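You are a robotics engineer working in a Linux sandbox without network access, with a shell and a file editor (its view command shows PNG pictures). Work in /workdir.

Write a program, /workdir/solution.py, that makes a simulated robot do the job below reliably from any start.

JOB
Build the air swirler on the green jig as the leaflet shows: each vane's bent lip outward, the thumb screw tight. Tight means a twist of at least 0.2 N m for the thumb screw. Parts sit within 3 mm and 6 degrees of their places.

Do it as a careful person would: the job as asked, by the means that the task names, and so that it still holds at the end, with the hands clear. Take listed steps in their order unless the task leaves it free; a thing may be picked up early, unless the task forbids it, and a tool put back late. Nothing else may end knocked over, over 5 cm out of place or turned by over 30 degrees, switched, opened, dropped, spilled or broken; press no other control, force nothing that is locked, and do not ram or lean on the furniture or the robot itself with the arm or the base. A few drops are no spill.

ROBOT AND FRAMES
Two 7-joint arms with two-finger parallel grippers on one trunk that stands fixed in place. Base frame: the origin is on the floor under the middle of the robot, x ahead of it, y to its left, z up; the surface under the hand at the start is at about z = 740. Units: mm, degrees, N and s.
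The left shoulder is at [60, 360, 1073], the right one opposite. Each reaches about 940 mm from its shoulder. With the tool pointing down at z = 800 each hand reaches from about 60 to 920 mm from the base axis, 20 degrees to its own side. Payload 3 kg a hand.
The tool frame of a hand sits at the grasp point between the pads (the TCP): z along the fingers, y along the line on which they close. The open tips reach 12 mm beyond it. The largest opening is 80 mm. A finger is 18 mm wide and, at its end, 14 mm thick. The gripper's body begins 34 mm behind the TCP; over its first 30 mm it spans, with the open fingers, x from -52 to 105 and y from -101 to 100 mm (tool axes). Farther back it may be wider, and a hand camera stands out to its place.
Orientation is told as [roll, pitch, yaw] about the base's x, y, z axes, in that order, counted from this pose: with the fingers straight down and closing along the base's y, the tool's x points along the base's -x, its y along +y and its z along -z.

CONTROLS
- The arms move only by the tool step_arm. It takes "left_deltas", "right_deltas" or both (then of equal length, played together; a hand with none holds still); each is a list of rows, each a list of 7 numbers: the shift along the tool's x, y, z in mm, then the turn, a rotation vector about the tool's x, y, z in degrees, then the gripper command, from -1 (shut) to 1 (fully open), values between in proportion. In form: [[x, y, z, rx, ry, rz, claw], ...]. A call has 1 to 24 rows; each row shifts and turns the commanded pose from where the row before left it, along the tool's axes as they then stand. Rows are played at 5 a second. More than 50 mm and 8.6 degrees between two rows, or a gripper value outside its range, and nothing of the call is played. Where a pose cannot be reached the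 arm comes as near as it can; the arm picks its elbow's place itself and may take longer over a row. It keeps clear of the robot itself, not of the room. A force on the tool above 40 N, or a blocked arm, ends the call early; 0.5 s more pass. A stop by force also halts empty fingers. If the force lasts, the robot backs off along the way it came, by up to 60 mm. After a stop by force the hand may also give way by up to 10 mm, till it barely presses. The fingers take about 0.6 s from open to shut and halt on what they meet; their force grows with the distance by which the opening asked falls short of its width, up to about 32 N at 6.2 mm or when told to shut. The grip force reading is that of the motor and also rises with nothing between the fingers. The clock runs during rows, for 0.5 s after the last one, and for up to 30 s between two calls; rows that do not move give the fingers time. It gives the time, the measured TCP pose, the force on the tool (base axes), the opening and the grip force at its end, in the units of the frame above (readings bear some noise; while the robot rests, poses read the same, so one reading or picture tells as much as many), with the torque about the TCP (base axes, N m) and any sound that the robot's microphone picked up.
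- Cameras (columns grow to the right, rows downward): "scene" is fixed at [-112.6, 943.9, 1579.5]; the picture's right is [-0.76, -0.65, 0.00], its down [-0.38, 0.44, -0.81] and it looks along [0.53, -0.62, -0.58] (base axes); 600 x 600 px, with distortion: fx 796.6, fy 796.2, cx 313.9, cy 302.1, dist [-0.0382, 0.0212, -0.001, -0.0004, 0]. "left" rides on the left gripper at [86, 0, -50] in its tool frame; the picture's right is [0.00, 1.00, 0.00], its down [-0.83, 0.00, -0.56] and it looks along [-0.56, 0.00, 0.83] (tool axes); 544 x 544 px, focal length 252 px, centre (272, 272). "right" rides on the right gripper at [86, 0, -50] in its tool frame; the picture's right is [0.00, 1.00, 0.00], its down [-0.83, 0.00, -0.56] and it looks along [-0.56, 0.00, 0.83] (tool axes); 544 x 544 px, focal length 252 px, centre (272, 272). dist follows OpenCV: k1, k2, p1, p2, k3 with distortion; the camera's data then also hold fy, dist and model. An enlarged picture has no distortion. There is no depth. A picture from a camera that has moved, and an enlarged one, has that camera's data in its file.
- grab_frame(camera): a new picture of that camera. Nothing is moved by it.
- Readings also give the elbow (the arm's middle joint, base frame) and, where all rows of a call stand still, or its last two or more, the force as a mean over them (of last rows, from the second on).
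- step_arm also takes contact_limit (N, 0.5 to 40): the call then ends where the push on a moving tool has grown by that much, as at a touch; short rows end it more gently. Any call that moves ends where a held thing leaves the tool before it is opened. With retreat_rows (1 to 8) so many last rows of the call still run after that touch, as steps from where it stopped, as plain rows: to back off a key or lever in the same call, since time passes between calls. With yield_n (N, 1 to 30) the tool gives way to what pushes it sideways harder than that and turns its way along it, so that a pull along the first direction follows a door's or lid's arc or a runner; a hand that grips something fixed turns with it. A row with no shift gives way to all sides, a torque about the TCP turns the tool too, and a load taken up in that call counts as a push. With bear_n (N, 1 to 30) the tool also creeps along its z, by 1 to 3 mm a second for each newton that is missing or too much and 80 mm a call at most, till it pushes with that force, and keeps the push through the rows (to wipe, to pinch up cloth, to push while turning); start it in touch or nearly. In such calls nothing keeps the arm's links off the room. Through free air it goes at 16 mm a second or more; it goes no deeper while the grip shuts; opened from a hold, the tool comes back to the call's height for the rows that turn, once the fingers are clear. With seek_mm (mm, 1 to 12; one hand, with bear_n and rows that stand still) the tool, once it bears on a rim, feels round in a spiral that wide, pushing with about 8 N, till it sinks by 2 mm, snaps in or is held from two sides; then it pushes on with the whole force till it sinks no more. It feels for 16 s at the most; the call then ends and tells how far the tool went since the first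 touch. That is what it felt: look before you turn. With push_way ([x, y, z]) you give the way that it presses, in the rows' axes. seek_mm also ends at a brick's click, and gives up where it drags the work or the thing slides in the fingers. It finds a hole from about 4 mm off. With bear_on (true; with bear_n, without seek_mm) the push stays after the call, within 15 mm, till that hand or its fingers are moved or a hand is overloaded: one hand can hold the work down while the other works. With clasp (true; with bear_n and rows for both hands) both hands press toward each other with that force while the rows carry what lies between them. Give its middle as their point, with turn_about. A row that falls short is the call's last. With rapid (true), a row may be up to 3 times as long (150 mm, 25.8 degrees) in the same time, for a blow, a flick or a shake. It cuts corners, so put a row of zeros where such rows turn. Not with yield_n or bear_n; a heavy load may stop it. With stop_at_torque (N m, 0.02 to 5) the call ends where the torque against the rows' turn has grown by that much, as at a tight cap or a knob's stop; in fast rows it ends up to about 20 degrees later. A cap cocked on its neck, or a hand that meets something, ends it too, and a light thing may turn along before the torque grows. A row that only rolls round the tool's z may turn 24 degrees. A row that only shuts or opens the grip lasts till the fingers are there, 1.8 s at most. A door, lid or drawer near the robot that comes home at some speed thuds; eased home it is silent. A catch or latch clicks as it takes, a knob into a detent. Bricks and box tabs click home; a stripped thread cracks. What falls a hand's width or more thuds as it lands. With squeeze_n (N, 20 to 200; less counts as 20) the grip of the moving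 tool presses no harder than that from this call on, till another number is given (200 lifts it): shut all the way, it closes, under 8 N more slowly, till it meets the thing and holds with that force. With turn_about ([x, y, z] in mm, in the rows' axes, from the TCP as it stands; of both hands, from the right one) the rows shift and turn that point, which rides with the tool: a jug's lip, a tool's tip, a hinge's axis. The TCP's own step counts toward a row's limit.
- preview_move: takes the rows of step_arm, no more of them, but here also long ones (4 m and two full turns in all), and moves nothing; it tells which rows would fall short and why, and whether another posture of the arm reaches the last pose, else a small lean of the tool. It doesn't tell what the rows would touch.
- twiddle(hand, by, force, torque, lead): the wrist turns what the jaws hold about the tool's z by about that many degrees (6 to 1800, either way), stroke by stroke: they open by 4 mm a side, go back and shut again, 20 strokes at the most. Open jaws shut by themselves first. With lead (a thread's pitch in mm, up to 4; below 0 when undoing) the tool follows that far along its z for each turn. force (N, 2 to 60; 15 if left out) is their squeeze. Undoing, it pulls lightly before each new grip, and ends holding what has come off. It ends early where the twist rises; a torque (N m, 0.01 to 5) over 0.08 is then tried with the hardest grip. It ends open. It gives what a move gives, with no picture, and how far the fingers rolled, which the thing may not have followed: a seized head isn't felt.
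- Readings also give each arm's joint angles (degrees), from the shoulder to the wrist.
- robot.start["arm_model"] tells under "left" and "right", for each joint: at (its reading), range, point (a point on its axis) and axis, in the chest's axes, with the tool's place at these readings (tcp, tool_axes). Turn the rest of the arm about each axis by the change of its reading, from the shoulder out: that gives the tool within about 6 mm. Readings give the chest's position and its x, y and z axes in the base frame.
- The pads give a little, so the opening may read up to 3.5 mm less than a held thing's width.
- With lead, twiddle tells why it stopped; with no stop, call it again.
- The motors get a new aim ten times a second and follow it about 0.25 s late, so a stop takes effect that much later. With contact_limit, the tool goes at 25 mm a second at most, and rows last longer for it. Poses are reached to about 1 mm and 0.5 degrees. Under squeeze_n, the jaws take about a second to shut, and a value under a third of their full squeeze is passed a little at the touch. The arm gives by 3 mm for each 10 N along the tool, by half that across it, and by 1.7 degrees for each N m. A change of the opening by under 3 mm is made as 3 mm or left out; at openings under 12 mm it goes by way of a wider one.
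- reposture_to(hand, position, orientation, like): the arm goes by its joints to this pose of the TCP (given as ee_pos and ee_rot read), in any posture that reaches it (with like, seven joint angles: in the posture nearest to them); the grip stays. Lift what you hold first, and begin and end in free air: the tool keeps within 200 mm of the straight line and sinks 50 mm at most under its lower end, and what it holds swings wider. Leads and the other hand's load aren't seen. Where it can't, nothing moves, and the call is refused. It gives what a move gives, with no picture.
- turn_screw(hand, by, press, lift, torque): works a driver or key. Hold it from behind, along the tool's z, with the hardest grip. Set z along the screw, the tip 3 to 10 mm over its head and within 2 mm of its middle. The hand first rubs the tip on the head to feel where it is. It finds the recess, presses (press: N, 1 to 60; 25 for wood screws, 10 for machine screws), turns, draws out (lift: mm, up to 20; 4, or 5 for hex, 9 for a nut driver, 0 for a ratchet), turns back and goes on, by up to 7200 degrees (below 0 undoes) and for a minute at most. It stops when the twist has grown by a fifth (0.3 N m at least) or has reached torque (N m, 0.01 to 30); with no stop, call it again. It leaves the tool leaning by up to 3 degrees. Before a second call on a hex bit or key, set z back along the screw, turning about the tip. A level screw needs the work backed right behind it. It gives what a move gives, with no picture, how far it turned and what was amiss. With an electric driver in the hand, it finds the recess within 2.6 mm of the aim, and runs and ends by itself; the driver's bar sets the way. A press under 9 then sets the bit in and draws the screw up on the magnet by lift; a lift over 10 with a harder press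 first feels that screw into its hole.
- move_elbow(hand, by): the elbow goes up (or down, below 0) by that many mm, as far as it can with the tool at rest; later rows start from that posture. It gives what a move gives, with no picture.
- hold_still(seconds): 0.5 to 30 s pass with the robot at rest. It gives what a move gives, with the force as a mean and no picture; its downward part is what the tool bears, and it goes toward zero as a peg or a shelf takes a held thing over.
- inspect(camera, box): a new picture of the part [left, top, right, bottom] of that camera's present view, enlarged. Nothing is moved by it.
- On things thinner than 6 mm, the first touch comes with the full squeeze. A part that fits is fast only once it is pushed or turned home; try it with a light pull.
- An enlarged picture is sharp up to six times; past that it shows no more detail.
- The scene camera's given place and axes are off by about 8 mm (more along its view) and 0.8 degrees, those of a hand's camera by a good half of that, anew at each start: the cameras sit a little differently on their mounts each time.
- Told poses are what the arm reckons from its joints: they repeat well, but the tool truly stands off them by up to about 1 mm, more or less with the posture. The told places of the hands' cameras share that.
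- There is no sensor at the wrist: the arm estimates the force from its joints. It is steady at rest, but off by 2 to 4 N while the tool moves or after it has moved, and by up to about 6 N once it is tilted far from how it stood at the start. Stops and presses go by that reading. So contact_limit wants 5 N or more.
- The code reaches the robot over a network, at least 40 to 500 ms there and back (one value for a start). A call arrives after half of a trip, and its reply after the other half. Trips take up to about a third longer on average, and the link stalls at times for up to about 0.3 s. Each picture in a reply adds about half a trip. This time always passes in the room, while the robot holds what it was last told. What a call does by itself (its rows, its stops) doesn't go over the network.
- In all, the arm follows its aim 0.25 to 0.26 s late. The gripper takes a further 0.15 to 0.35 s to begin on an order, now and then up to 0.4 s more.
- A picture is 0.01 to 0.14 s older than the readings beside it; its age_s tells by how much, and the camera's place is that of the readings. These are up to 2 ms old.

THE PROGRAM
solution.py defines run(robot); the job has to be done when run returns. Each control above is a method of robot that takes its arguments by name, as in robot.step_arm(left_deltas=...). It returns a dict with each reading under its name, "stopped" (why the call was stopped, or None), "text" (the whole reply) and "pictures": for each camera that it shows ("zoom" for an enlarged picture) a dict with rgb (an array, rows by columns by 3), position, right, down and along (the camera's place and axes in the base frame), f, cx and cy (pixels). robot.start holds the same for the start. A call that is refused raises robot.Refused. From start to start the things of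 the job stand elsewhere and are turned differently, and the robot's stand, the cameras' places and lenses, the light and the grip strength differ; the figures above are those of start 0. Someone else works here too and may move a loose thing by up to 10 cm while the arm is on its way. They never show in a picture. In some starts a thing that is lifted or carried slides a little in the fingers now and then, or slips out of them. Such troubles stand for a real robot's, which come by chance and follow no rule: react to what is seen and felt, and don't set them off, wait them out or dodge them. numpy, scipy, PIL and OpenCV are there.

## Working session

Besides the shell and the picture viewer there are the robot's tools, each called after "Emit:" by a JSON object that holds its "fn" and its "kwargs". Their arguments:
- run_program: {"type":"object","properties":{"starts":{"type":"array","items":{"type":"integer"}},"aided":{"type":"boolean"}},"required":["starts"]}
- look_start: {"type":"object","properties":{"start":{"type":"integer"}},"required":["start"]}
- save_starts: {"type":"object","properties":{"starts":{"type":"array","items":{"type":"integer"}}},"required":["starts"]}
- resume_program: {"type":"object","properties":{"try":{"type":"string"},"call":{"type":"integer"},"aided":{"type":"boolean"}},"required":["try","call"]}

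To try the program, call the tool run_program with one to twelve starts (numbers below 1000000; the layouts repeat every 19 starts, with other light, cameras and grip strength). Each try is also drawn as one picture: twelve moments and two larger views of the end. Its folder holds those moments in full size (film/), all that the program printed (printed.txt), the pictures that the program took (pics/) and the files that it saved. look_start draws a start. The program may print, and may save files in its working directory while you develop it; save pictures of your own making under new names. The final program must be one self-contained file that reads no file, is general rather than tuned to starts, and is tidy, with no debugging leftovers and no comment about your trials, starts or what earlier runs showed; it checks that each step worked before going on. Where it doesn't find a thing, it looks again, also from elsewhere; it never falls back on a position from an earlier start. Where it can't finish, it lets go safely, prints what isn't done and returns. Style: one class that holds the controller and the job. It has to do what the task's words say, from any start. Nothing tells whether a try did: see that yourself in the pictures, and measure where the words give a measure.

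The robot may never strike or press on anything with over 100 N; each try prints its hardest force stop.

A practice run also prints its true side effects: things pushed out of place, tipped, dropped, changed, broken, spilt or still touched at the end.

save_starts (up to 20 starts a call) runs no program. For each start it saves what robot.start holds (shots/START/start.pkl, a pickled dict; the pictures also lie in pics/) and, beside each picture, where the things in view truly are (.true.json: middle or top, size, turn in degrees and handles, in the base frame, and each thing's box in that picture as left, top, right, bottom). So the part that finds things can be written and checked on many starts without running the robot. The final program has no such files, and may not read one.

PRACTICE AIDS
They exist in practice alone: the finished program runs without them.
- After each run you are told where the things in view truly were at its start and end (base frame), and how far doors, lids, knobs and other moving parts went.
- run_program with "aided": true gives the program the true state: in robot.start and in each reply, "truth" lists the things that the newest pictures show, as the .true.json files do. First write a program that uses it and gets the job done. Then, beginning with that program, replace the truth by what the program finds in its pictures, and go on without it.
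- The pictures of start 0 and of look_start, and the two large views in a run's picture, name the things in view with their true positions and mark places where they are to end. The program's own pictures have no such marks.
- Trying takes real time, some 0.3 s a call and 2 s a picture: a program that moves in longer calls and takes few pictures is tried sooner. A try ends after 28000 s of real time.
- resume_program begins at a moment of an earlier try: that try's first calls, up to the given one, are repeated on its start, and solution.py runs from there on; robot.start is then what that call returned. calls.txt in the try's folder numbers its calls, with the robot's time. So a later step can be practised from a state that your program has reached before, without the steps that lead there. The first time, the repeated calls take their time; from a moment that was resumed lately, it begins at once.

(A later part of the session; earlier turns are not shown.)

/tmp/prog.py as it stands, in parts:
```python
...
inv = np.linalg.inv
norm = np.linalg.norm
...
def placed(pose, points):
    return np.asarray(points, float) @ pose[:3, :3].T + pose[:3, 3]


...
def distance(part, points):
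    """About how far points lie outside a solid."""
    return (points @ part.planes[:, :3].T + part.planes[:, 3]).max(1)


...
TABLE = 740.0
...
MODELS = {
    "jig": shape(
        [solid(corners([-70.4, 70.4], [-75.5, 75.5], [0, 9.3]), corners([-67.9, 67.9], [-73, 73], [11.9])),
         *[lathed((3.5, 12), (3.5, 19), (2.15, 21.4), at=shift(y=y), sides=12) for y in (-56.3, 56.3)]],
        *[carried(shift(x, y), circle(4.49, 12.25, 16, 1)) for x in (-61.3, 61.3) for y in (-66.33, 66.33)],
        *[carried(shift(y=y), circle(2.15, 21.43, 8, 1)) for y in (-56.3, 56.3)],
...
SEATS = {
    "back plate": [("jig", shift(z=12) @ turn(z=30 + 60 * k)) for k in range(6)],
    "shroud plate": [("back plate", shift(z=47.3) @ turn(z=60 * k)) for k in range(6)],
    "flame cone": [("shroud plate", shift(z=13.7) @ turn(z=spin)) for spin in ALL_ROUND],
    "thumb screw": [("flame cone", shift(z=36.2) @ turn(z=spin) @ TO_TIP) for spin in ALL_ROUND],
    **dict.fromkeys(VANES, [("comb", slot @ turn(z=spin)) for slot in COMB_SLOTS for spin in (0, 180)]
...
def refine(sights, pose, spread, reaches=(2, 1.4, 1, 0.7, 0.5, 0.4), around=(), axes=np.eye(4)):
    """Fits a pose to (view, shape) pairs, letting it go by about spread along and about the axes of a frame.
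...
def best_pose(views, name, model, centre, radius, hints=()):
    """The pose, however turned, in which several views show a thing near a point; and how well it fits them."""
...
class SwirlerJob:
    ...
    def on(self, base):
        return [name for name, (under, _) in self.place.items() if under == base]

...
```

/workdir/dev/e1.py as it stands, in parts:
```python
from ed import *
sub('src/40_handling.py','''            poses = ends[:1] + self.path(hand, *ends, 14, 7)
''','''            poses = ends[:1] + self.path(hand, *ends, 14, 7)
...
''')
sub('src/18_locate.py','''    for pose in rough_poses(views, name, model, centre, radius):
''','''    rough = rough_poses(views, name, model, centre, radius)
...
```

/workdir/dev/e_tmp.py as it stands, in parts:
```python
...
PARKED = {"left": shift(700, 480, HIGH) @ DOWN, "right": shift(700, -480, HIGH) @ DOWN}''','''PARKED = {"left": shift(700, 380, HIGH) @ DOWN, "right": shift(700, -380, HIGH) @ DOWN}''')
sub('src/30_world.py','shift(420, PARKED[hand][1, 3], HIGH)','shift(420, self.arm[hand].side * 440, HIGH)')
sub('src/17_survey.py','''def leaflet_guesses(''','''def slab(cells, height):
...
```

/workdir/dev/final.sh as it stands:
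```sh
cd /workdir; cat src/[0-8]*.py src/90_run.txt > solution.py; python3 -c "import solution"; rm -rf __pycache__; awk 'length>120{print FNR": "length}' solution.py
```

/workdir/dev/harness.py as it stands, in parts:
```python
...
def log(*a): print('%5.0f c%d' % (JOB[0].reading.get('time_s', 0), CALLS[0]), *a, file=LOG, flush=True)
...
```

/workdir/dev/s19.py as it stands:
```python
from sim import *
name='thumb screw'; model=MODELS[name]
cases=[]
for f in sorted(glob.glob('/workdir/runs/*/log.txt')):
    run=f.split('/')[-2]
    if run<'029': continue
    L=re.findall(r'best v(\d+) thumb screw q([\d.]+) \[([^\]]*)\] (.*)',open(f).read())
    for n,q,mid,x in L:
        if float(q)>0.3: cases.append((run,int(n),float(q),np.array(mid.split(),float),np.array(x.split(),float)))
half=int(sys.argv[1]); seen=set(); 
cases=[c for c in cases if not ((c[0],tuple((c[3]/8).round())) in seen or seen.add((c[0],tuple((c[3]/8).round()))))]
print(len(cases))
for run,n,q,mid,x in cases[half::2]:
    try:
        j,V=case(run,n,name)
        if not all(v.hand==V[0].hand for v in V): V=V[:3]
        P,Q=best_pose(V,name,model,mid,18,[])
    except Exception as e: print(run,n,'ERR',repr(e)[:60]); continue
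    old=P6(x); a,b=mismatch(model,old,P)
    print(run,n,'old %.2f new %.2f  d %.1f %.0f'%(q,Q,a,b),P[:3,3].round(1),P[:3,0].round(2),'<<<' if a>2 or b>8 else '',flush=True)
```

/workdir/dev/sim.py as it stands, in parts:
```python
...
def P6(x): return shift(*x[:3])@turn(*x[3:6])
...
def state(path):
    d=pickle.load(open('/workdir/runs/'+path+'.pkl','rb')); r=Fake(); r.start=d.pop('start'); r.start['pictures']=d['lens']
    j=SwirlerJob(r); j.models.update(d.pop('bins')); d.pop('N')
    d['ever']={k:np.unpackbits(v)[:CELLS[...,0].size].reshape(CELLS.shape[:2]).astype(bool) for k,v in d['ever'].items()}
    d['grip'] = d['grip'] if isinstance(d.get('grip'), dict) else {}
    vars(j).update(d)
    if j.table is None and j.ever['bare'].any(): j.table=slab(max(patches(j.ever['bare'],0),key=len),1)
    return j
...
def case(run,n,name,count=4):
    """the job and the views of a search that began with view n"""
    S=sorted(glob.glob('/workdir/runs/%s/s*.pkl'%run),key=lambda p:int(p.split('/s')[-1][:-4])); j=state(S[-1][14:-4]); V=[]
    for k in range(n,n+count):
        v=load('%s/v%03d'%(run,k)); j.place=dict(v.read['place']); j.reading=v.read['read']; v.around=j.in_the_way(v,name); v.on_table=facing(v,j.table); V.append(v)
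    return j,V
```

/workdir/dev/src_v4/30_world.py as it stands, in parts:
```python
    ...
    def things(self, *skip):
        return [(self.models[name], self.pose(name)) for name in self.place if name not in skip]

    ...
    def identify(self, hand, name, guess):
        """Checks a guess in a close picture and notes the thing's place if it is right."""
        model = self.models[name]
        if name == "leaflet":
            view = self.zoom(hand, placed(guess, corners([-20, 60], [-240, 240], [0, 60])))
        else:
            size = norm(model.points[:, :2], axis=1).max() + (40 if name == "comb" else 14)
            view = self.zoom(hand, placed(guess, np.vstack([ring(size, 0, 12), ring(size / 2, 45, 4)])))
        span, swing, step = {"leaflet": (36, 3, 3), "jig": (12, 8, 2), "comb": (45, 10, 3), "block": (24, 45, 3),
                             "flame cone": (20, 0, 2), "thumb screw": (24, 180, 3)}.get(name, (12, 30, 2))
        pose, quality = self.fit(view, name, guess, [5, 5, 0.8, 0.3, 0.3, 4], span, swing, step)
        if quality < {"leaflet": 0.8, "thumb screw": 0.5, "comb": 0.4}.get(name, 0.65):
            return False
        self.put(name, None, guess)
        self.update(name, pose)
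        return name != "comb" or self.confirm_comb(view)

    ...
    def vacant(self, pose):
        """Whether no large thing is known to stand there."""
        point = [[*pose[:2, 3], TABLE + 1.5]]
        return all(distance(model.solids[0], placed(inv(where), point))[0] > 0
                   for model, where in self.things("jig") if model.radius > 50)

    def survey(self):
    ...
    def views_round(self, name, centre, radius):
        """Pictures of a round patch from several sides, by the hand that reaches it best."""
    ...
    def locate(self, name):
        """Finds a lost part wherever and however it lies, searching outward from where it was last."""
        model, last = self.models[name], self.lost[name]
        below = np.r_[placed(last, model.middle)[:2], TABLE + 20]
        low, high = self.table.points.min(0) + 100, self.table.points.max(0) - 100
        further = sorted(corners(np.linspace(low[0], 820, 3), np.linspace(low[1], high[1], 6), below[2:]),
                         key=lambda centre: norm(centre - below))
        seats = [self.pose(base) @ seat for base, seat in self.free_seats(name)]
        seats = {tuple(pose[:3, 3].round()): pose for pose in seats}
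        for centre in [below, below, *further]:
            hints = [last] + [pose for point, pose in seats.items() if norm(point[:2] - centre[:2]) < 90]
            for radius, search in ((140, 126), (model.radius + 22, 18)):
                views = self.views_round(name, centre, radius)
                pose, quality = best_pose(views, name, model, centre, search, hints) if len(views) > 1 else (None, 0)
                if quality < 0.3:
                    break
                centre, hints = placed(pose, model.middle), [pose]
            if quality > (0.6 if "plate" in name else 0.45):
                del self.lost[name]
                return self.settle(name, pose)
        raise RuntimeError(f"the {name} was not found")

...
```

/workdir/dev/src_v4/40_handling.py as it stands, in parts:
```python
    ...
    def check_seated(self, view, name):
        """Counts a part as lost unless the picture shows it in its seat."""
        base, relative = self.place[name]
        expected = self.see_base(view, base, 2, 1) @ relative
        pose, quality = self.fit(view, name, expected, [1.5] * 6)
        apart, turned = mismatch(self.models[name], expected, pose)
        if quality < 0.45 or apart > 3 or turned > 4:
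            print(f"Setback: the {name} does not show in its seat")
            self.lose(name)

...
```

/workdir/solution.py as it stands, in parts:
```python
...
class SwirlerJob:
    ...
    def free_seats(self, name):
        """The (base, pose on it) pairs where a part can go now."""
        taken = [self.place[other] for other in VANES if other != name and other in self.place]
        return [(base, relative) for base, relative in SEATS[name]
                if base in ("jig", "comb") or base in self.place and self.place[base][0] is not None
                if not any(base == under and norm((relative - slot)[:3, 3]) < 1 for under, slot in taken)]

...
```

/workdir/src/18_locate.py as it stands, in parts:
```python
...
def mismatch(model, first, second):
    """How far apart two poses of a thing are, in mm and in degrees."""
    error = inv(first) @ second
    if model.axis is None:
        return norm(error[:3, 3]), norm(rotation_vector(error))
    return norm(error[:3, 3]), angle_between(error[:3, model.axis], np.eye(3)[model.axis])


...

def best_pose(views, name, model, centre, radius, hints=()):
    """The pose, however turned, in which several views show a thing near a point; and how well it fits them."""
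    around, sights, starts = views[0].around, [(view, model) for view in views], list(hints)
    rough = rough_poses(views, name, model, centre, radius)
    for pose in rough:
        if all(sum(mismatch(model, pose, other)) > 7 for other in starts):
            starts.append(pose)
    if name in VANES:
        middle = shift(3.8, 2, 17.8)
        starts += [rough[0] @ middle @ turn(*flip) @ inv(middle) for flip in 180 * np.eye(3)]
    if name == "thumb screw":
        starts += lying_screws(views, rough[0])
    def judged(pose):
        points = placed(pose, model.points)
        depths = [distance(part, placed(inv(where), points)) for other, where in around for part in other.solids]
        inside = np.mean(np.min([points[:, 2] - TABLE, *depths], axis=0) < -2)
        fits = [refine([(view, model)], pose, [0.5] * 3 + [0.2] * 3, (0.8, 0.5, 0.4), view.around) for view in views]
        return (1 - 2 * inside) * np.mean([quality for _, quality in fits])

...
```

View /workdir/pics/a.png

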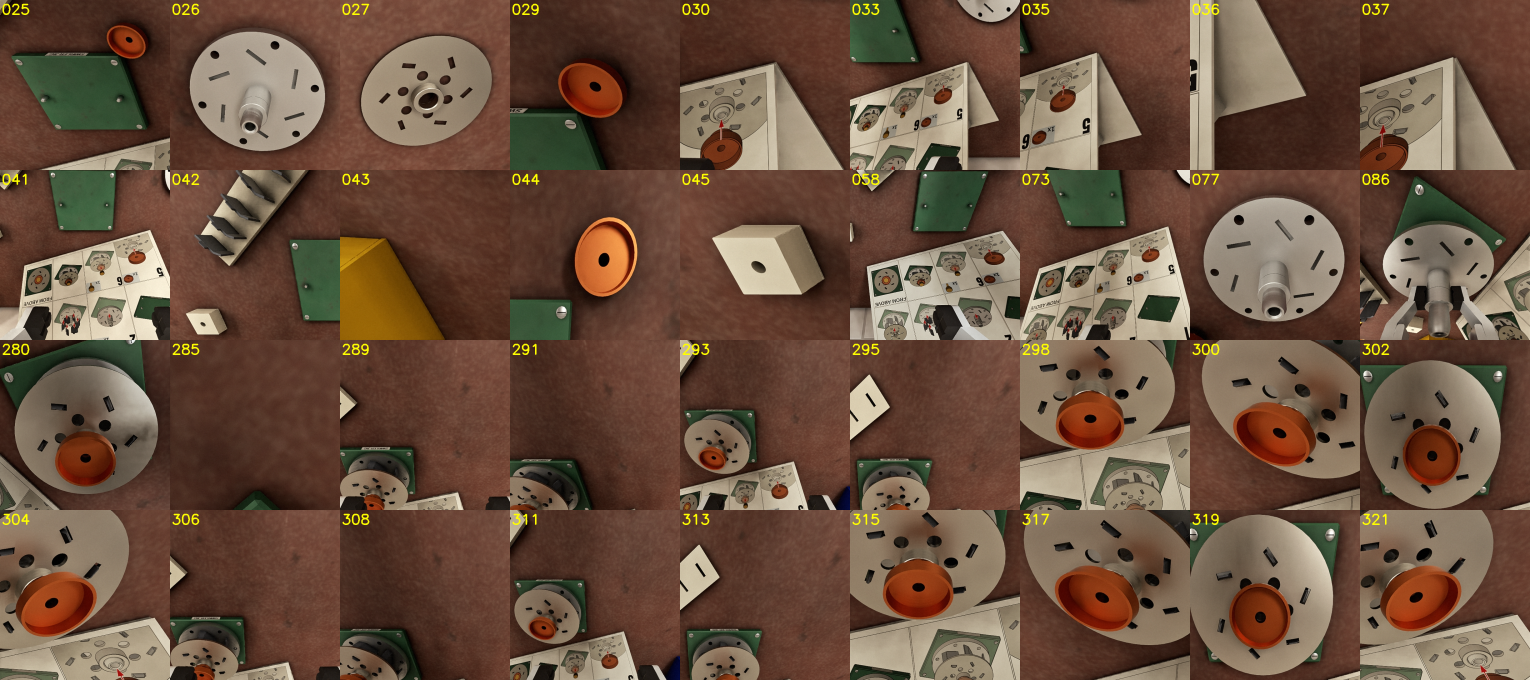

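```bash
cd /workdir; python3 - <<'EOF'
p='src/30_world.py'; s=open(p).read()
old='''        """Whether no large thing is known to stand there."""
        point = [[*pose[:2, 3], TABLE + 1.5]]
        return all(distance(model.solids[0], placed(inv(where), point))[0] > 0
                   for model, where in self.things("jig") if model.radius > 50)
'''
new='''        """Whether no thing is known to stand there."""
        point = np.r_[pose[:2, 3], TABLE + 1.5]
        return all(distance(model.solids[0], placed(inv(where), [point]))[0] > 0 if model.radius > 50
                   else norm(point - placed(where, model.middle)) > model.radius + 2
                   for model, where in self.things("jig"))
'''
assert old in s; s=s.replace(old,new)
old='''        if quality < {"leaflet": 0.8, "thumb screw": 0.5, "comb": 0.4}.get(name, 0.65):
'''
new='''        if quality < {"leaflet": 0.8, "thumb screw": 0.5, "comb": 0.4}.get(name, 0.65) or not self.vacant(pose):
'''
assert old in s; s=s.replace(old,new)
old='''            for radius, search in ((140, 126), (model.radius + 22, 18)):
                views = self.views_round(name, centre, radius)
                pose, quality = best_pose(views, name, model, centre, search, hints) if len(views) > 1 else (None, 0)
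                if quality < 0.3:
'''
new='''            quality = 0
            for radius, search in ((140, 126), (model.radius + 22, 18)):
                views = self.views_round(name, centre, radius)
                if len(views) > 1:
                    pose, quality = best_pose(views, name, model, centre, search, hints)
                if quality < 0.3:
'''
assert old in s; s=s.replace(old,new)
open(p,'w').write(s)
p='src/40_handling.py'; s=open(p).read()
old='if quality < 0.45 or apart > 3 or turned > 4:'
assert old in s; s=s.replace(old,'if quality < 0.45 or apart > (4.5 if name == "thumb screw" else 3) or turned > 4:')
open(p,'w').write(s)
EOF
cd dev; cp /tmp/a0.txt /tmp/o0.txt; cp /tmp/a1.txt /tmp/o1.txt; (OMP_NUM_THREADS=1 timeout 570 python3 s19.py 0 > /tmp/a0.txt &  OMP_NUM_THREADS=1 timeout 570 python3 s19.py 1 > /tmp/a1.txt; wait); python3 - <<'EOF'
def rd(*fs): return {tuple(l.split()[:2]):l.strip() for f in fs for l in open(f) if 'new' in l}
o=rd('/tmp/o0.txt','/tmp/o1.txt'); n=rd('/tmp/a0.txt','/tmp/a1.txt'); print(len(o),len(n))
for k in sorted(n):
    if k not in o: print('NEW',n[k]); continue
    a,b=o[k].split(),n[k].split()
    if abs(float(a[5])-float(b[5]))>0.03 or abs(float(a[8])-float(b[8]))>6: print(o[k]); print(n[k]); print()
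EOF
```

```text
65 66
031_start114 58 old 0.34 new 0.33  d 2.1 98 [680.2  58.1 815.3] [-0.78 -0.63 -0.  ] <<<
031_start114 58 old 0.34 new 0.71  d 4.6 124 [676.6  59.5 818.5] [ 0.65 -0.68 -0.32] <<<

NEW 045_start175 63 old 0.48 new 0.49  d 0.8 133 [800.2  69.2 849.6] [-0.7   0.29  0.65] <<<
```

```bash
cd /workdir/dev; cat > s27.py <<'EOF'
from sim import *
name='thumb screw'; model=MODELS[name]
for run,n in (('045_start175',63),('045_start175',67),('031_start119',86),('031_start119',94),('031_start114',62),('031_start114',78),('031_start114',86)):
    j,V=case(run,n,name); around=V[0].around
    def judged(pose,model):
        return np.mean([refine([(view, model)], pose, [0.5] * 3 + [0.2] * 3, (0.8, 0.5, 0.4), view.around)[1] for view in V])
    x=re.findall(r'best v%d thumb screw q([\d.]+) \[([^\]]*)\] (.*)'%n,open('/workdir/runs/%s/log.txt'%run).read())[0]
    mid=np.array(x[1].split(),float); old=P6(np.array(x[2].split(),float))
    hints=[j.pose('flame cone')@SEATS[name][0][1]] if 'flame cone' in j.on('shroud plate') else []
    P,q=best_pose(V,name,model,mid,18,hints)
    print(run,n,'best',P[:3,3].round(1),P[:3,0].round(2),'%.2f'%q,'warm %.2f held %.2f'%(judged(P,model),judged(P,MODELS['held screw'])))
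    for h in hints:
        h,_=refine([(v,model) for v in V],h,[4,4,4,8,8,8],(3,2.5,2,1.4,1,.7,.5,.4),around)
        print('    seat',h[:3,3].round(1),h[:3,0].round(2),'warm %.2f held %.2f'%(judged(h,model),judged(h,MODELS['held screw'])))
EOF
OMP_NUM_THREADS=1 python3 s27.py
```

```text
045_start175 63 best [800.2  69.2 849.6] [-0.7   0.29  0.65] 0.49 warm 0.49 held 0.33
    seat [800.3  69.8 850.2] [ 0.03 -0.02 -1.  ] warm 0.82 held 0.69
045_start175 67 best [800.5  69.6 849.8] [ 0.02 -0.02 -1.  ] 0.47 warm 0.81 held 0.73
    seat [800.5  69.6 849.8] [ 0.02 -0.02 -1.  ] warm 0.81 held 0.73
031_start119 86 best [580.4  13.5 850.7] [ 0.91 -0.29 -0.31] 0.34 warm 0.34 held 0.33
    seat [599.9  18.5 850.3] [-0.04 -0.08 -1.  ] warm 0.17 held 0.23
031_start119 94 best [582.6   9.9 847.9] [ 0.49  0.87 -0.  ] 0.41 warm 0.36 held 0.29
    seat [600.4  18.3 850.1] [-0.03 -0.05 -1.  ] warm 0.19 held 0.23
031_start114 62 best [678.6  58.1 816.5] [ 0.81 -0.42 -0.4 ] 0.42 warm 0.42 held 0.44
    seat [649.   19.8 848.4] [-0.04 -0.01 -1.  ] warm 0.20 held 0.22
031_start114 78 best [679.8  60.4 815.3] [-0.66 -0.75  0.  ] 0.46 warm 0.41 held 0.34
    seat [648.1  20.5 848.7] [-0.06  0.02 -1.  ] warm 0.15 held 0.14
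031_start114 86 best [669.   66.2 815.3] [ 0.71 -0.7  -0.  ] 0.29 warm 0.24 held 0.18
    seat [648.9  20.2 849.2] [ 0.  0. -1.] warm 0.00 held 0.00
```

```bash
cd /workdir; python3 - <<'EOF'
p='src/18_locate.py'; s=open(p).read()
old='''def best_pose(views, name, model, centre, radius, hints=()):
    """The pose, however turned, in which several views show a thing near a point; and how well it fits them."""
    around, sights, starts = views[0].around, [(view, model) for view in views], list(hints)
'''
new='''def best_pose(views, name, model, centre, radius, hint, seats):
    """The pose, however turned, in which several views show a thing near a point; and how well it fits them."""
    around, sights, starts = views[0].around, [(view, model) for view in views], [hint, *seats]
'''
assert old in s; s=s.replace(old,new)
old='''        inside = np.mean(np.min([points[:, 2] - TABLE, *depths], axis=0) < -2)
'''
new='''        seated = any(norm((pose - seat)[:3, 3]) < 3 for seat in seats)
        inside = 0 if seated else np.mean(np.min([points[:, 2] - TABLE, *depths], axis=0) < -2)
'''
assert old in s; s=s.replace(old,new)
open(p,'w').write(s)
p='src/30_world.py'; s=open(p).read()
old='''            hints = [last] + [pose for point, pose in seats.items() if norm(point[:2] - centre[:2]) < 90]
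            quality = 0
            for radius, search in ((140, 126), (model.radius + 22, 18)):
                views = self.views_round(name, centre, radius)
                if len(views) > 1:
                    pose, quality = best_pose(views, name, model, centre, search, hints)
                if quality < 0.3:
                    break
                centre, hints = placed(pose, model.middle), [pose]
'''
new='''            pose, quality = last, 0
            for radius, search, reach in ((140, 126, 90), (model.radius + 22, 18, 20)):
                views = self.views_round(name, centre, radius)
                near = [seat for point, seat in seats.items() if norm(point[:2] - centre[:2]) < reach]
                if len(views) > 1:
                    pose, quality = best_pose(views, name, model, centre, search, pose, near)
                if quality < 0.3:
                    break
                centre = placed(pose, model.middle)
'''
assert old in s; s=s.replace(old,new)
open(p,'w').write(s)
EOF
grep -n "def locate" -A28 src/30_world.py; cd dev; cat > s28.py <<'EOF'
from sim import *
name='thumb screw'; model=MODELS[name]
for run,n in (('045_start175',63),('045_start175',67)):
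    j,V=case(run,n,name)
    seat=j.pose('flame cone')@SEATS[name][0][1]
    P,q=best_pose(V,name,model,np.array([800,70,834.]),18,seat,[seat]); print(P[:3,3].round(1),P[:3,0].round(2),q,seat[:3,3].round(1))
EOF
OMP_NUM_THREADS=1 python3 s28.py
```

```text
201:    def locate(self, name):
202-        """Finds a lost part wherever and however it lies, searching outward from where it was last."""
203-        model, last = self.models[name], self.lost[name]
204-        below = np.r_[placed(last, model.middle)[:2], TABLE + 20]
205-        low, high = self.table.points.min(0) + 100, self.table.points.max(0) - 100
206-        further = sorted(corners(np.linspace(low[0], 820, 3), np.linspace(low[1], high[1], 6), below[2:]),
207-                         key=lambda centre: norm(centre - below))
208-        seats = [self.pose(base) @ seat for base, seat in self.free_seats(name)]
209-        seats = {tuple(pose[:3, 3].round()): pose for pose in seats}
210-        for centre in [below, below, *further]:
211-            pose, quality = last, 0
212-            for radius, search, reach in ((140, 126, 90), (model.radius + 22, 18, 20)):
213-                views = self.views_round(name, centre, radius)
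214-                near = [seat for point, seat in seats.items() if norm(point[:2] - centre[:2]) < reach]
215-                if len(views) > 1:
216-                    pose, quality = best_pose(views, name, model, centre, search, pose, near)
217-                if quality < 0.3:
218-                    break
219-                centre = placed(pose, model.middle)
220-            if quality > (0.6 if "plate" in name else 0.45):
221-                del self.lost[name]
222-                return self.settle(name, pose)
223-        raise RuntimeError(f"the {name} was not found")
224-
225-    def settle(self, name, pose):
226-        """Notes a part's place: in a seat if it sits in one, else loose."""
227-        model = self.models[name]
228-        for base, relative in self.free_seats(name):
229-            apart, turned = mismatch(model, self.pose(base) @ relative, pose)
[800.3  69.8 850.2] [ 0.03 -0.02 -1.  ] 0.47652109832407774 [801.3  73.1 849.2]
[800.5  69.6 849.8] [ 0.02 -0.02 -1.  ] 0.47379777470736556 [801.3  73.1 849.2]
```

```bash
cd /workdir; sed -i 's/seated = any(norm((pose - seat)\[:3, 3\]) < 3 for seat in seats)/seated = any(norm((pose - seat)[:3, 3]) < 5 for seat in seats)/' src/18_locate.py; cd dev; OMP_NUM_THREADS=1 python3 s28.py; cat > s29.py <<'EOF'
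from sim import *
# regression of the search for other parts: a sample of logged searches
cases=[]
for f in sorted(glob.glob('/workdir/runs/03[1-9]*/log.txt')+glob.glob('/workdir/runs/04*/log.txt')):
    run=f.split('/')[-2]
    for n,name,q,mid,x in re.findall(r'best v(\d+) (vane \d|flame cone|shroud plate|back plate) q([\d.]+) \[([^\]]*)\] (.*)',open(f).read()):
        if float(q)>0.5: cases.append((run,int(n),name,float(q),np.array(mid.split(),float),np.array(x.split(),float)))
print(len(cases)); rng=np.random.default_rng(int(sys.argv[1]))
for i in rng.permutation(len(cases))[:12]:
    run,n,name,q,mid,x=cases[i]
    try:
        j,V=case(run,n,name); model=j.models[name]
        seats=[j.pose(b)@s for b,s in j.free_seats(name)]; seats={tuple(p[:3,3].round()):p for p in seats}
        near=[s for p,s in seats.items() if norm(p[:2]-mid[:2])<20]
        P,Q=best_pose(V,name,model,mid,18,P6(x),near)
    except Exception as e: print(run,n,'ERR',repr(e)[:80]); continue
    print(run,n,name,len(near),'old %.2f new %.2f d %.1f %.0f'%(q,Q,*mismatch(model,P6(x),P)),flush=True)
EOF
(OMP_NUM_THREADS=1 timeout 300 python3 s29.py 0 > /tmp/a0.txt &  OMP_NUM_THREADS=1 timeout 300 python3 s29.py 1 > /tmp/a1.txt; wait); cat /tmp/a0.txt /tmp/a1.txt; cd ..; sh dev/final.sh; awk 'length>120' solution.py | wc -l; tail -3 solution.py
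```

```text
[800.3  69.8 850.2] [ 0.03 -0.02 -1.  ] 0.8151018787122384 [801.3  73.1 849.2]
[800.5  69.6 849.8] [ 0.02 -0.02 -1.  ] 0.8104435619994412 [801.3  73.1 849.2]
68
031_start115 41 vane 1 0 old 0.68 new 0.67 d 0.0 0
043_start160 56 flame cone 0 old 0.92 new 0.92 d 0.0 0
031_start115 85 flame cone 0 old 0.94 new 0.94 d 0.0 0
031_start113 50 vane 2 1 old 0.56 new 0.72 d 0.0 0
031_start120 75 vane 4 0 old 0.75 new 0.75 d 0.0 0
031_start120 79 vane 4 0 old 0.74 new 0.74 d 0.0 0
031_start123 77 flame cone 0 old 0.91 new 0.91 d 0.1 0
031_start112 78 shroud plate 0 old 1.05 new 1.05 d 0.0 0
031_start120 44 back plate 0 old 1.05 new 1.05 d 0.1 0
031_start123 33 back plate 0 old 1.03 new 1.03 d 0.0 0
031_start116 82 flame cone 1 old 0.89 new 0.91 d 0.1 0
031_start113 66 shroud plate 0 old 1.05 new 1.05 d 0.0 0
68
031_start120 79 vane 4 0 old 0.74 new 0.74 d 0.0 0
031_start115 81 flame cone 0 old 0.75 new 0.75 d 0.0 0
031_start120 44 back plate 0 old 1.05 new 1.05 d 0.1 0
031_start116 86 flame cone 1 old 0.94 new 0.97 d 0.1 0
031_start113 95 flame cone 0 old 0.96 new 0.96 d 0.0 0
031_start119 67 shroud plate 1 old 0.95 new 0.99 d 0.1 0
031_start116 35 vane 2 0 old 0.76 new 0.76 d 0.1 0
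041_start158 29 flame cone 0 old 1.00 new 1.00 d 0.0 0
031_start120 61 vane 4 1 old 0.62 new 0.62 d 0.1 0
031_start120 65 vane 4 1 old 0.85 new 0.85 d 0.1 0
031_start121 32 back plate 0 old 1.05 new 1.05 d 0.1 60
031_start113 99 flame cone 0 old 1.02 new 1.02 d 0.1 0
0

def run(robot):
    SwirlerJob(robot).build()
```

```bash
cd /workdir/dev; python3 - <<'EOF'
from sim import *
j=state('045_start175/s44')
for k in j.place:
    if j.place[k][0] is None and not k.startswith('bin'):
        P=j.pose(k); a=j.vacant(P); keep=dict(j.place); j.place={n:p for n,p in j.place.items() if n!=k and p[0]!=k}; print(k,a,j.vacant(P),end='; '); j.place=keep
EOF
```

```text
comb False True; back plate False True; leaflet False True; jig True True; shroud plate False True; flame cone False True; thumb screw False True; block False True; 
```

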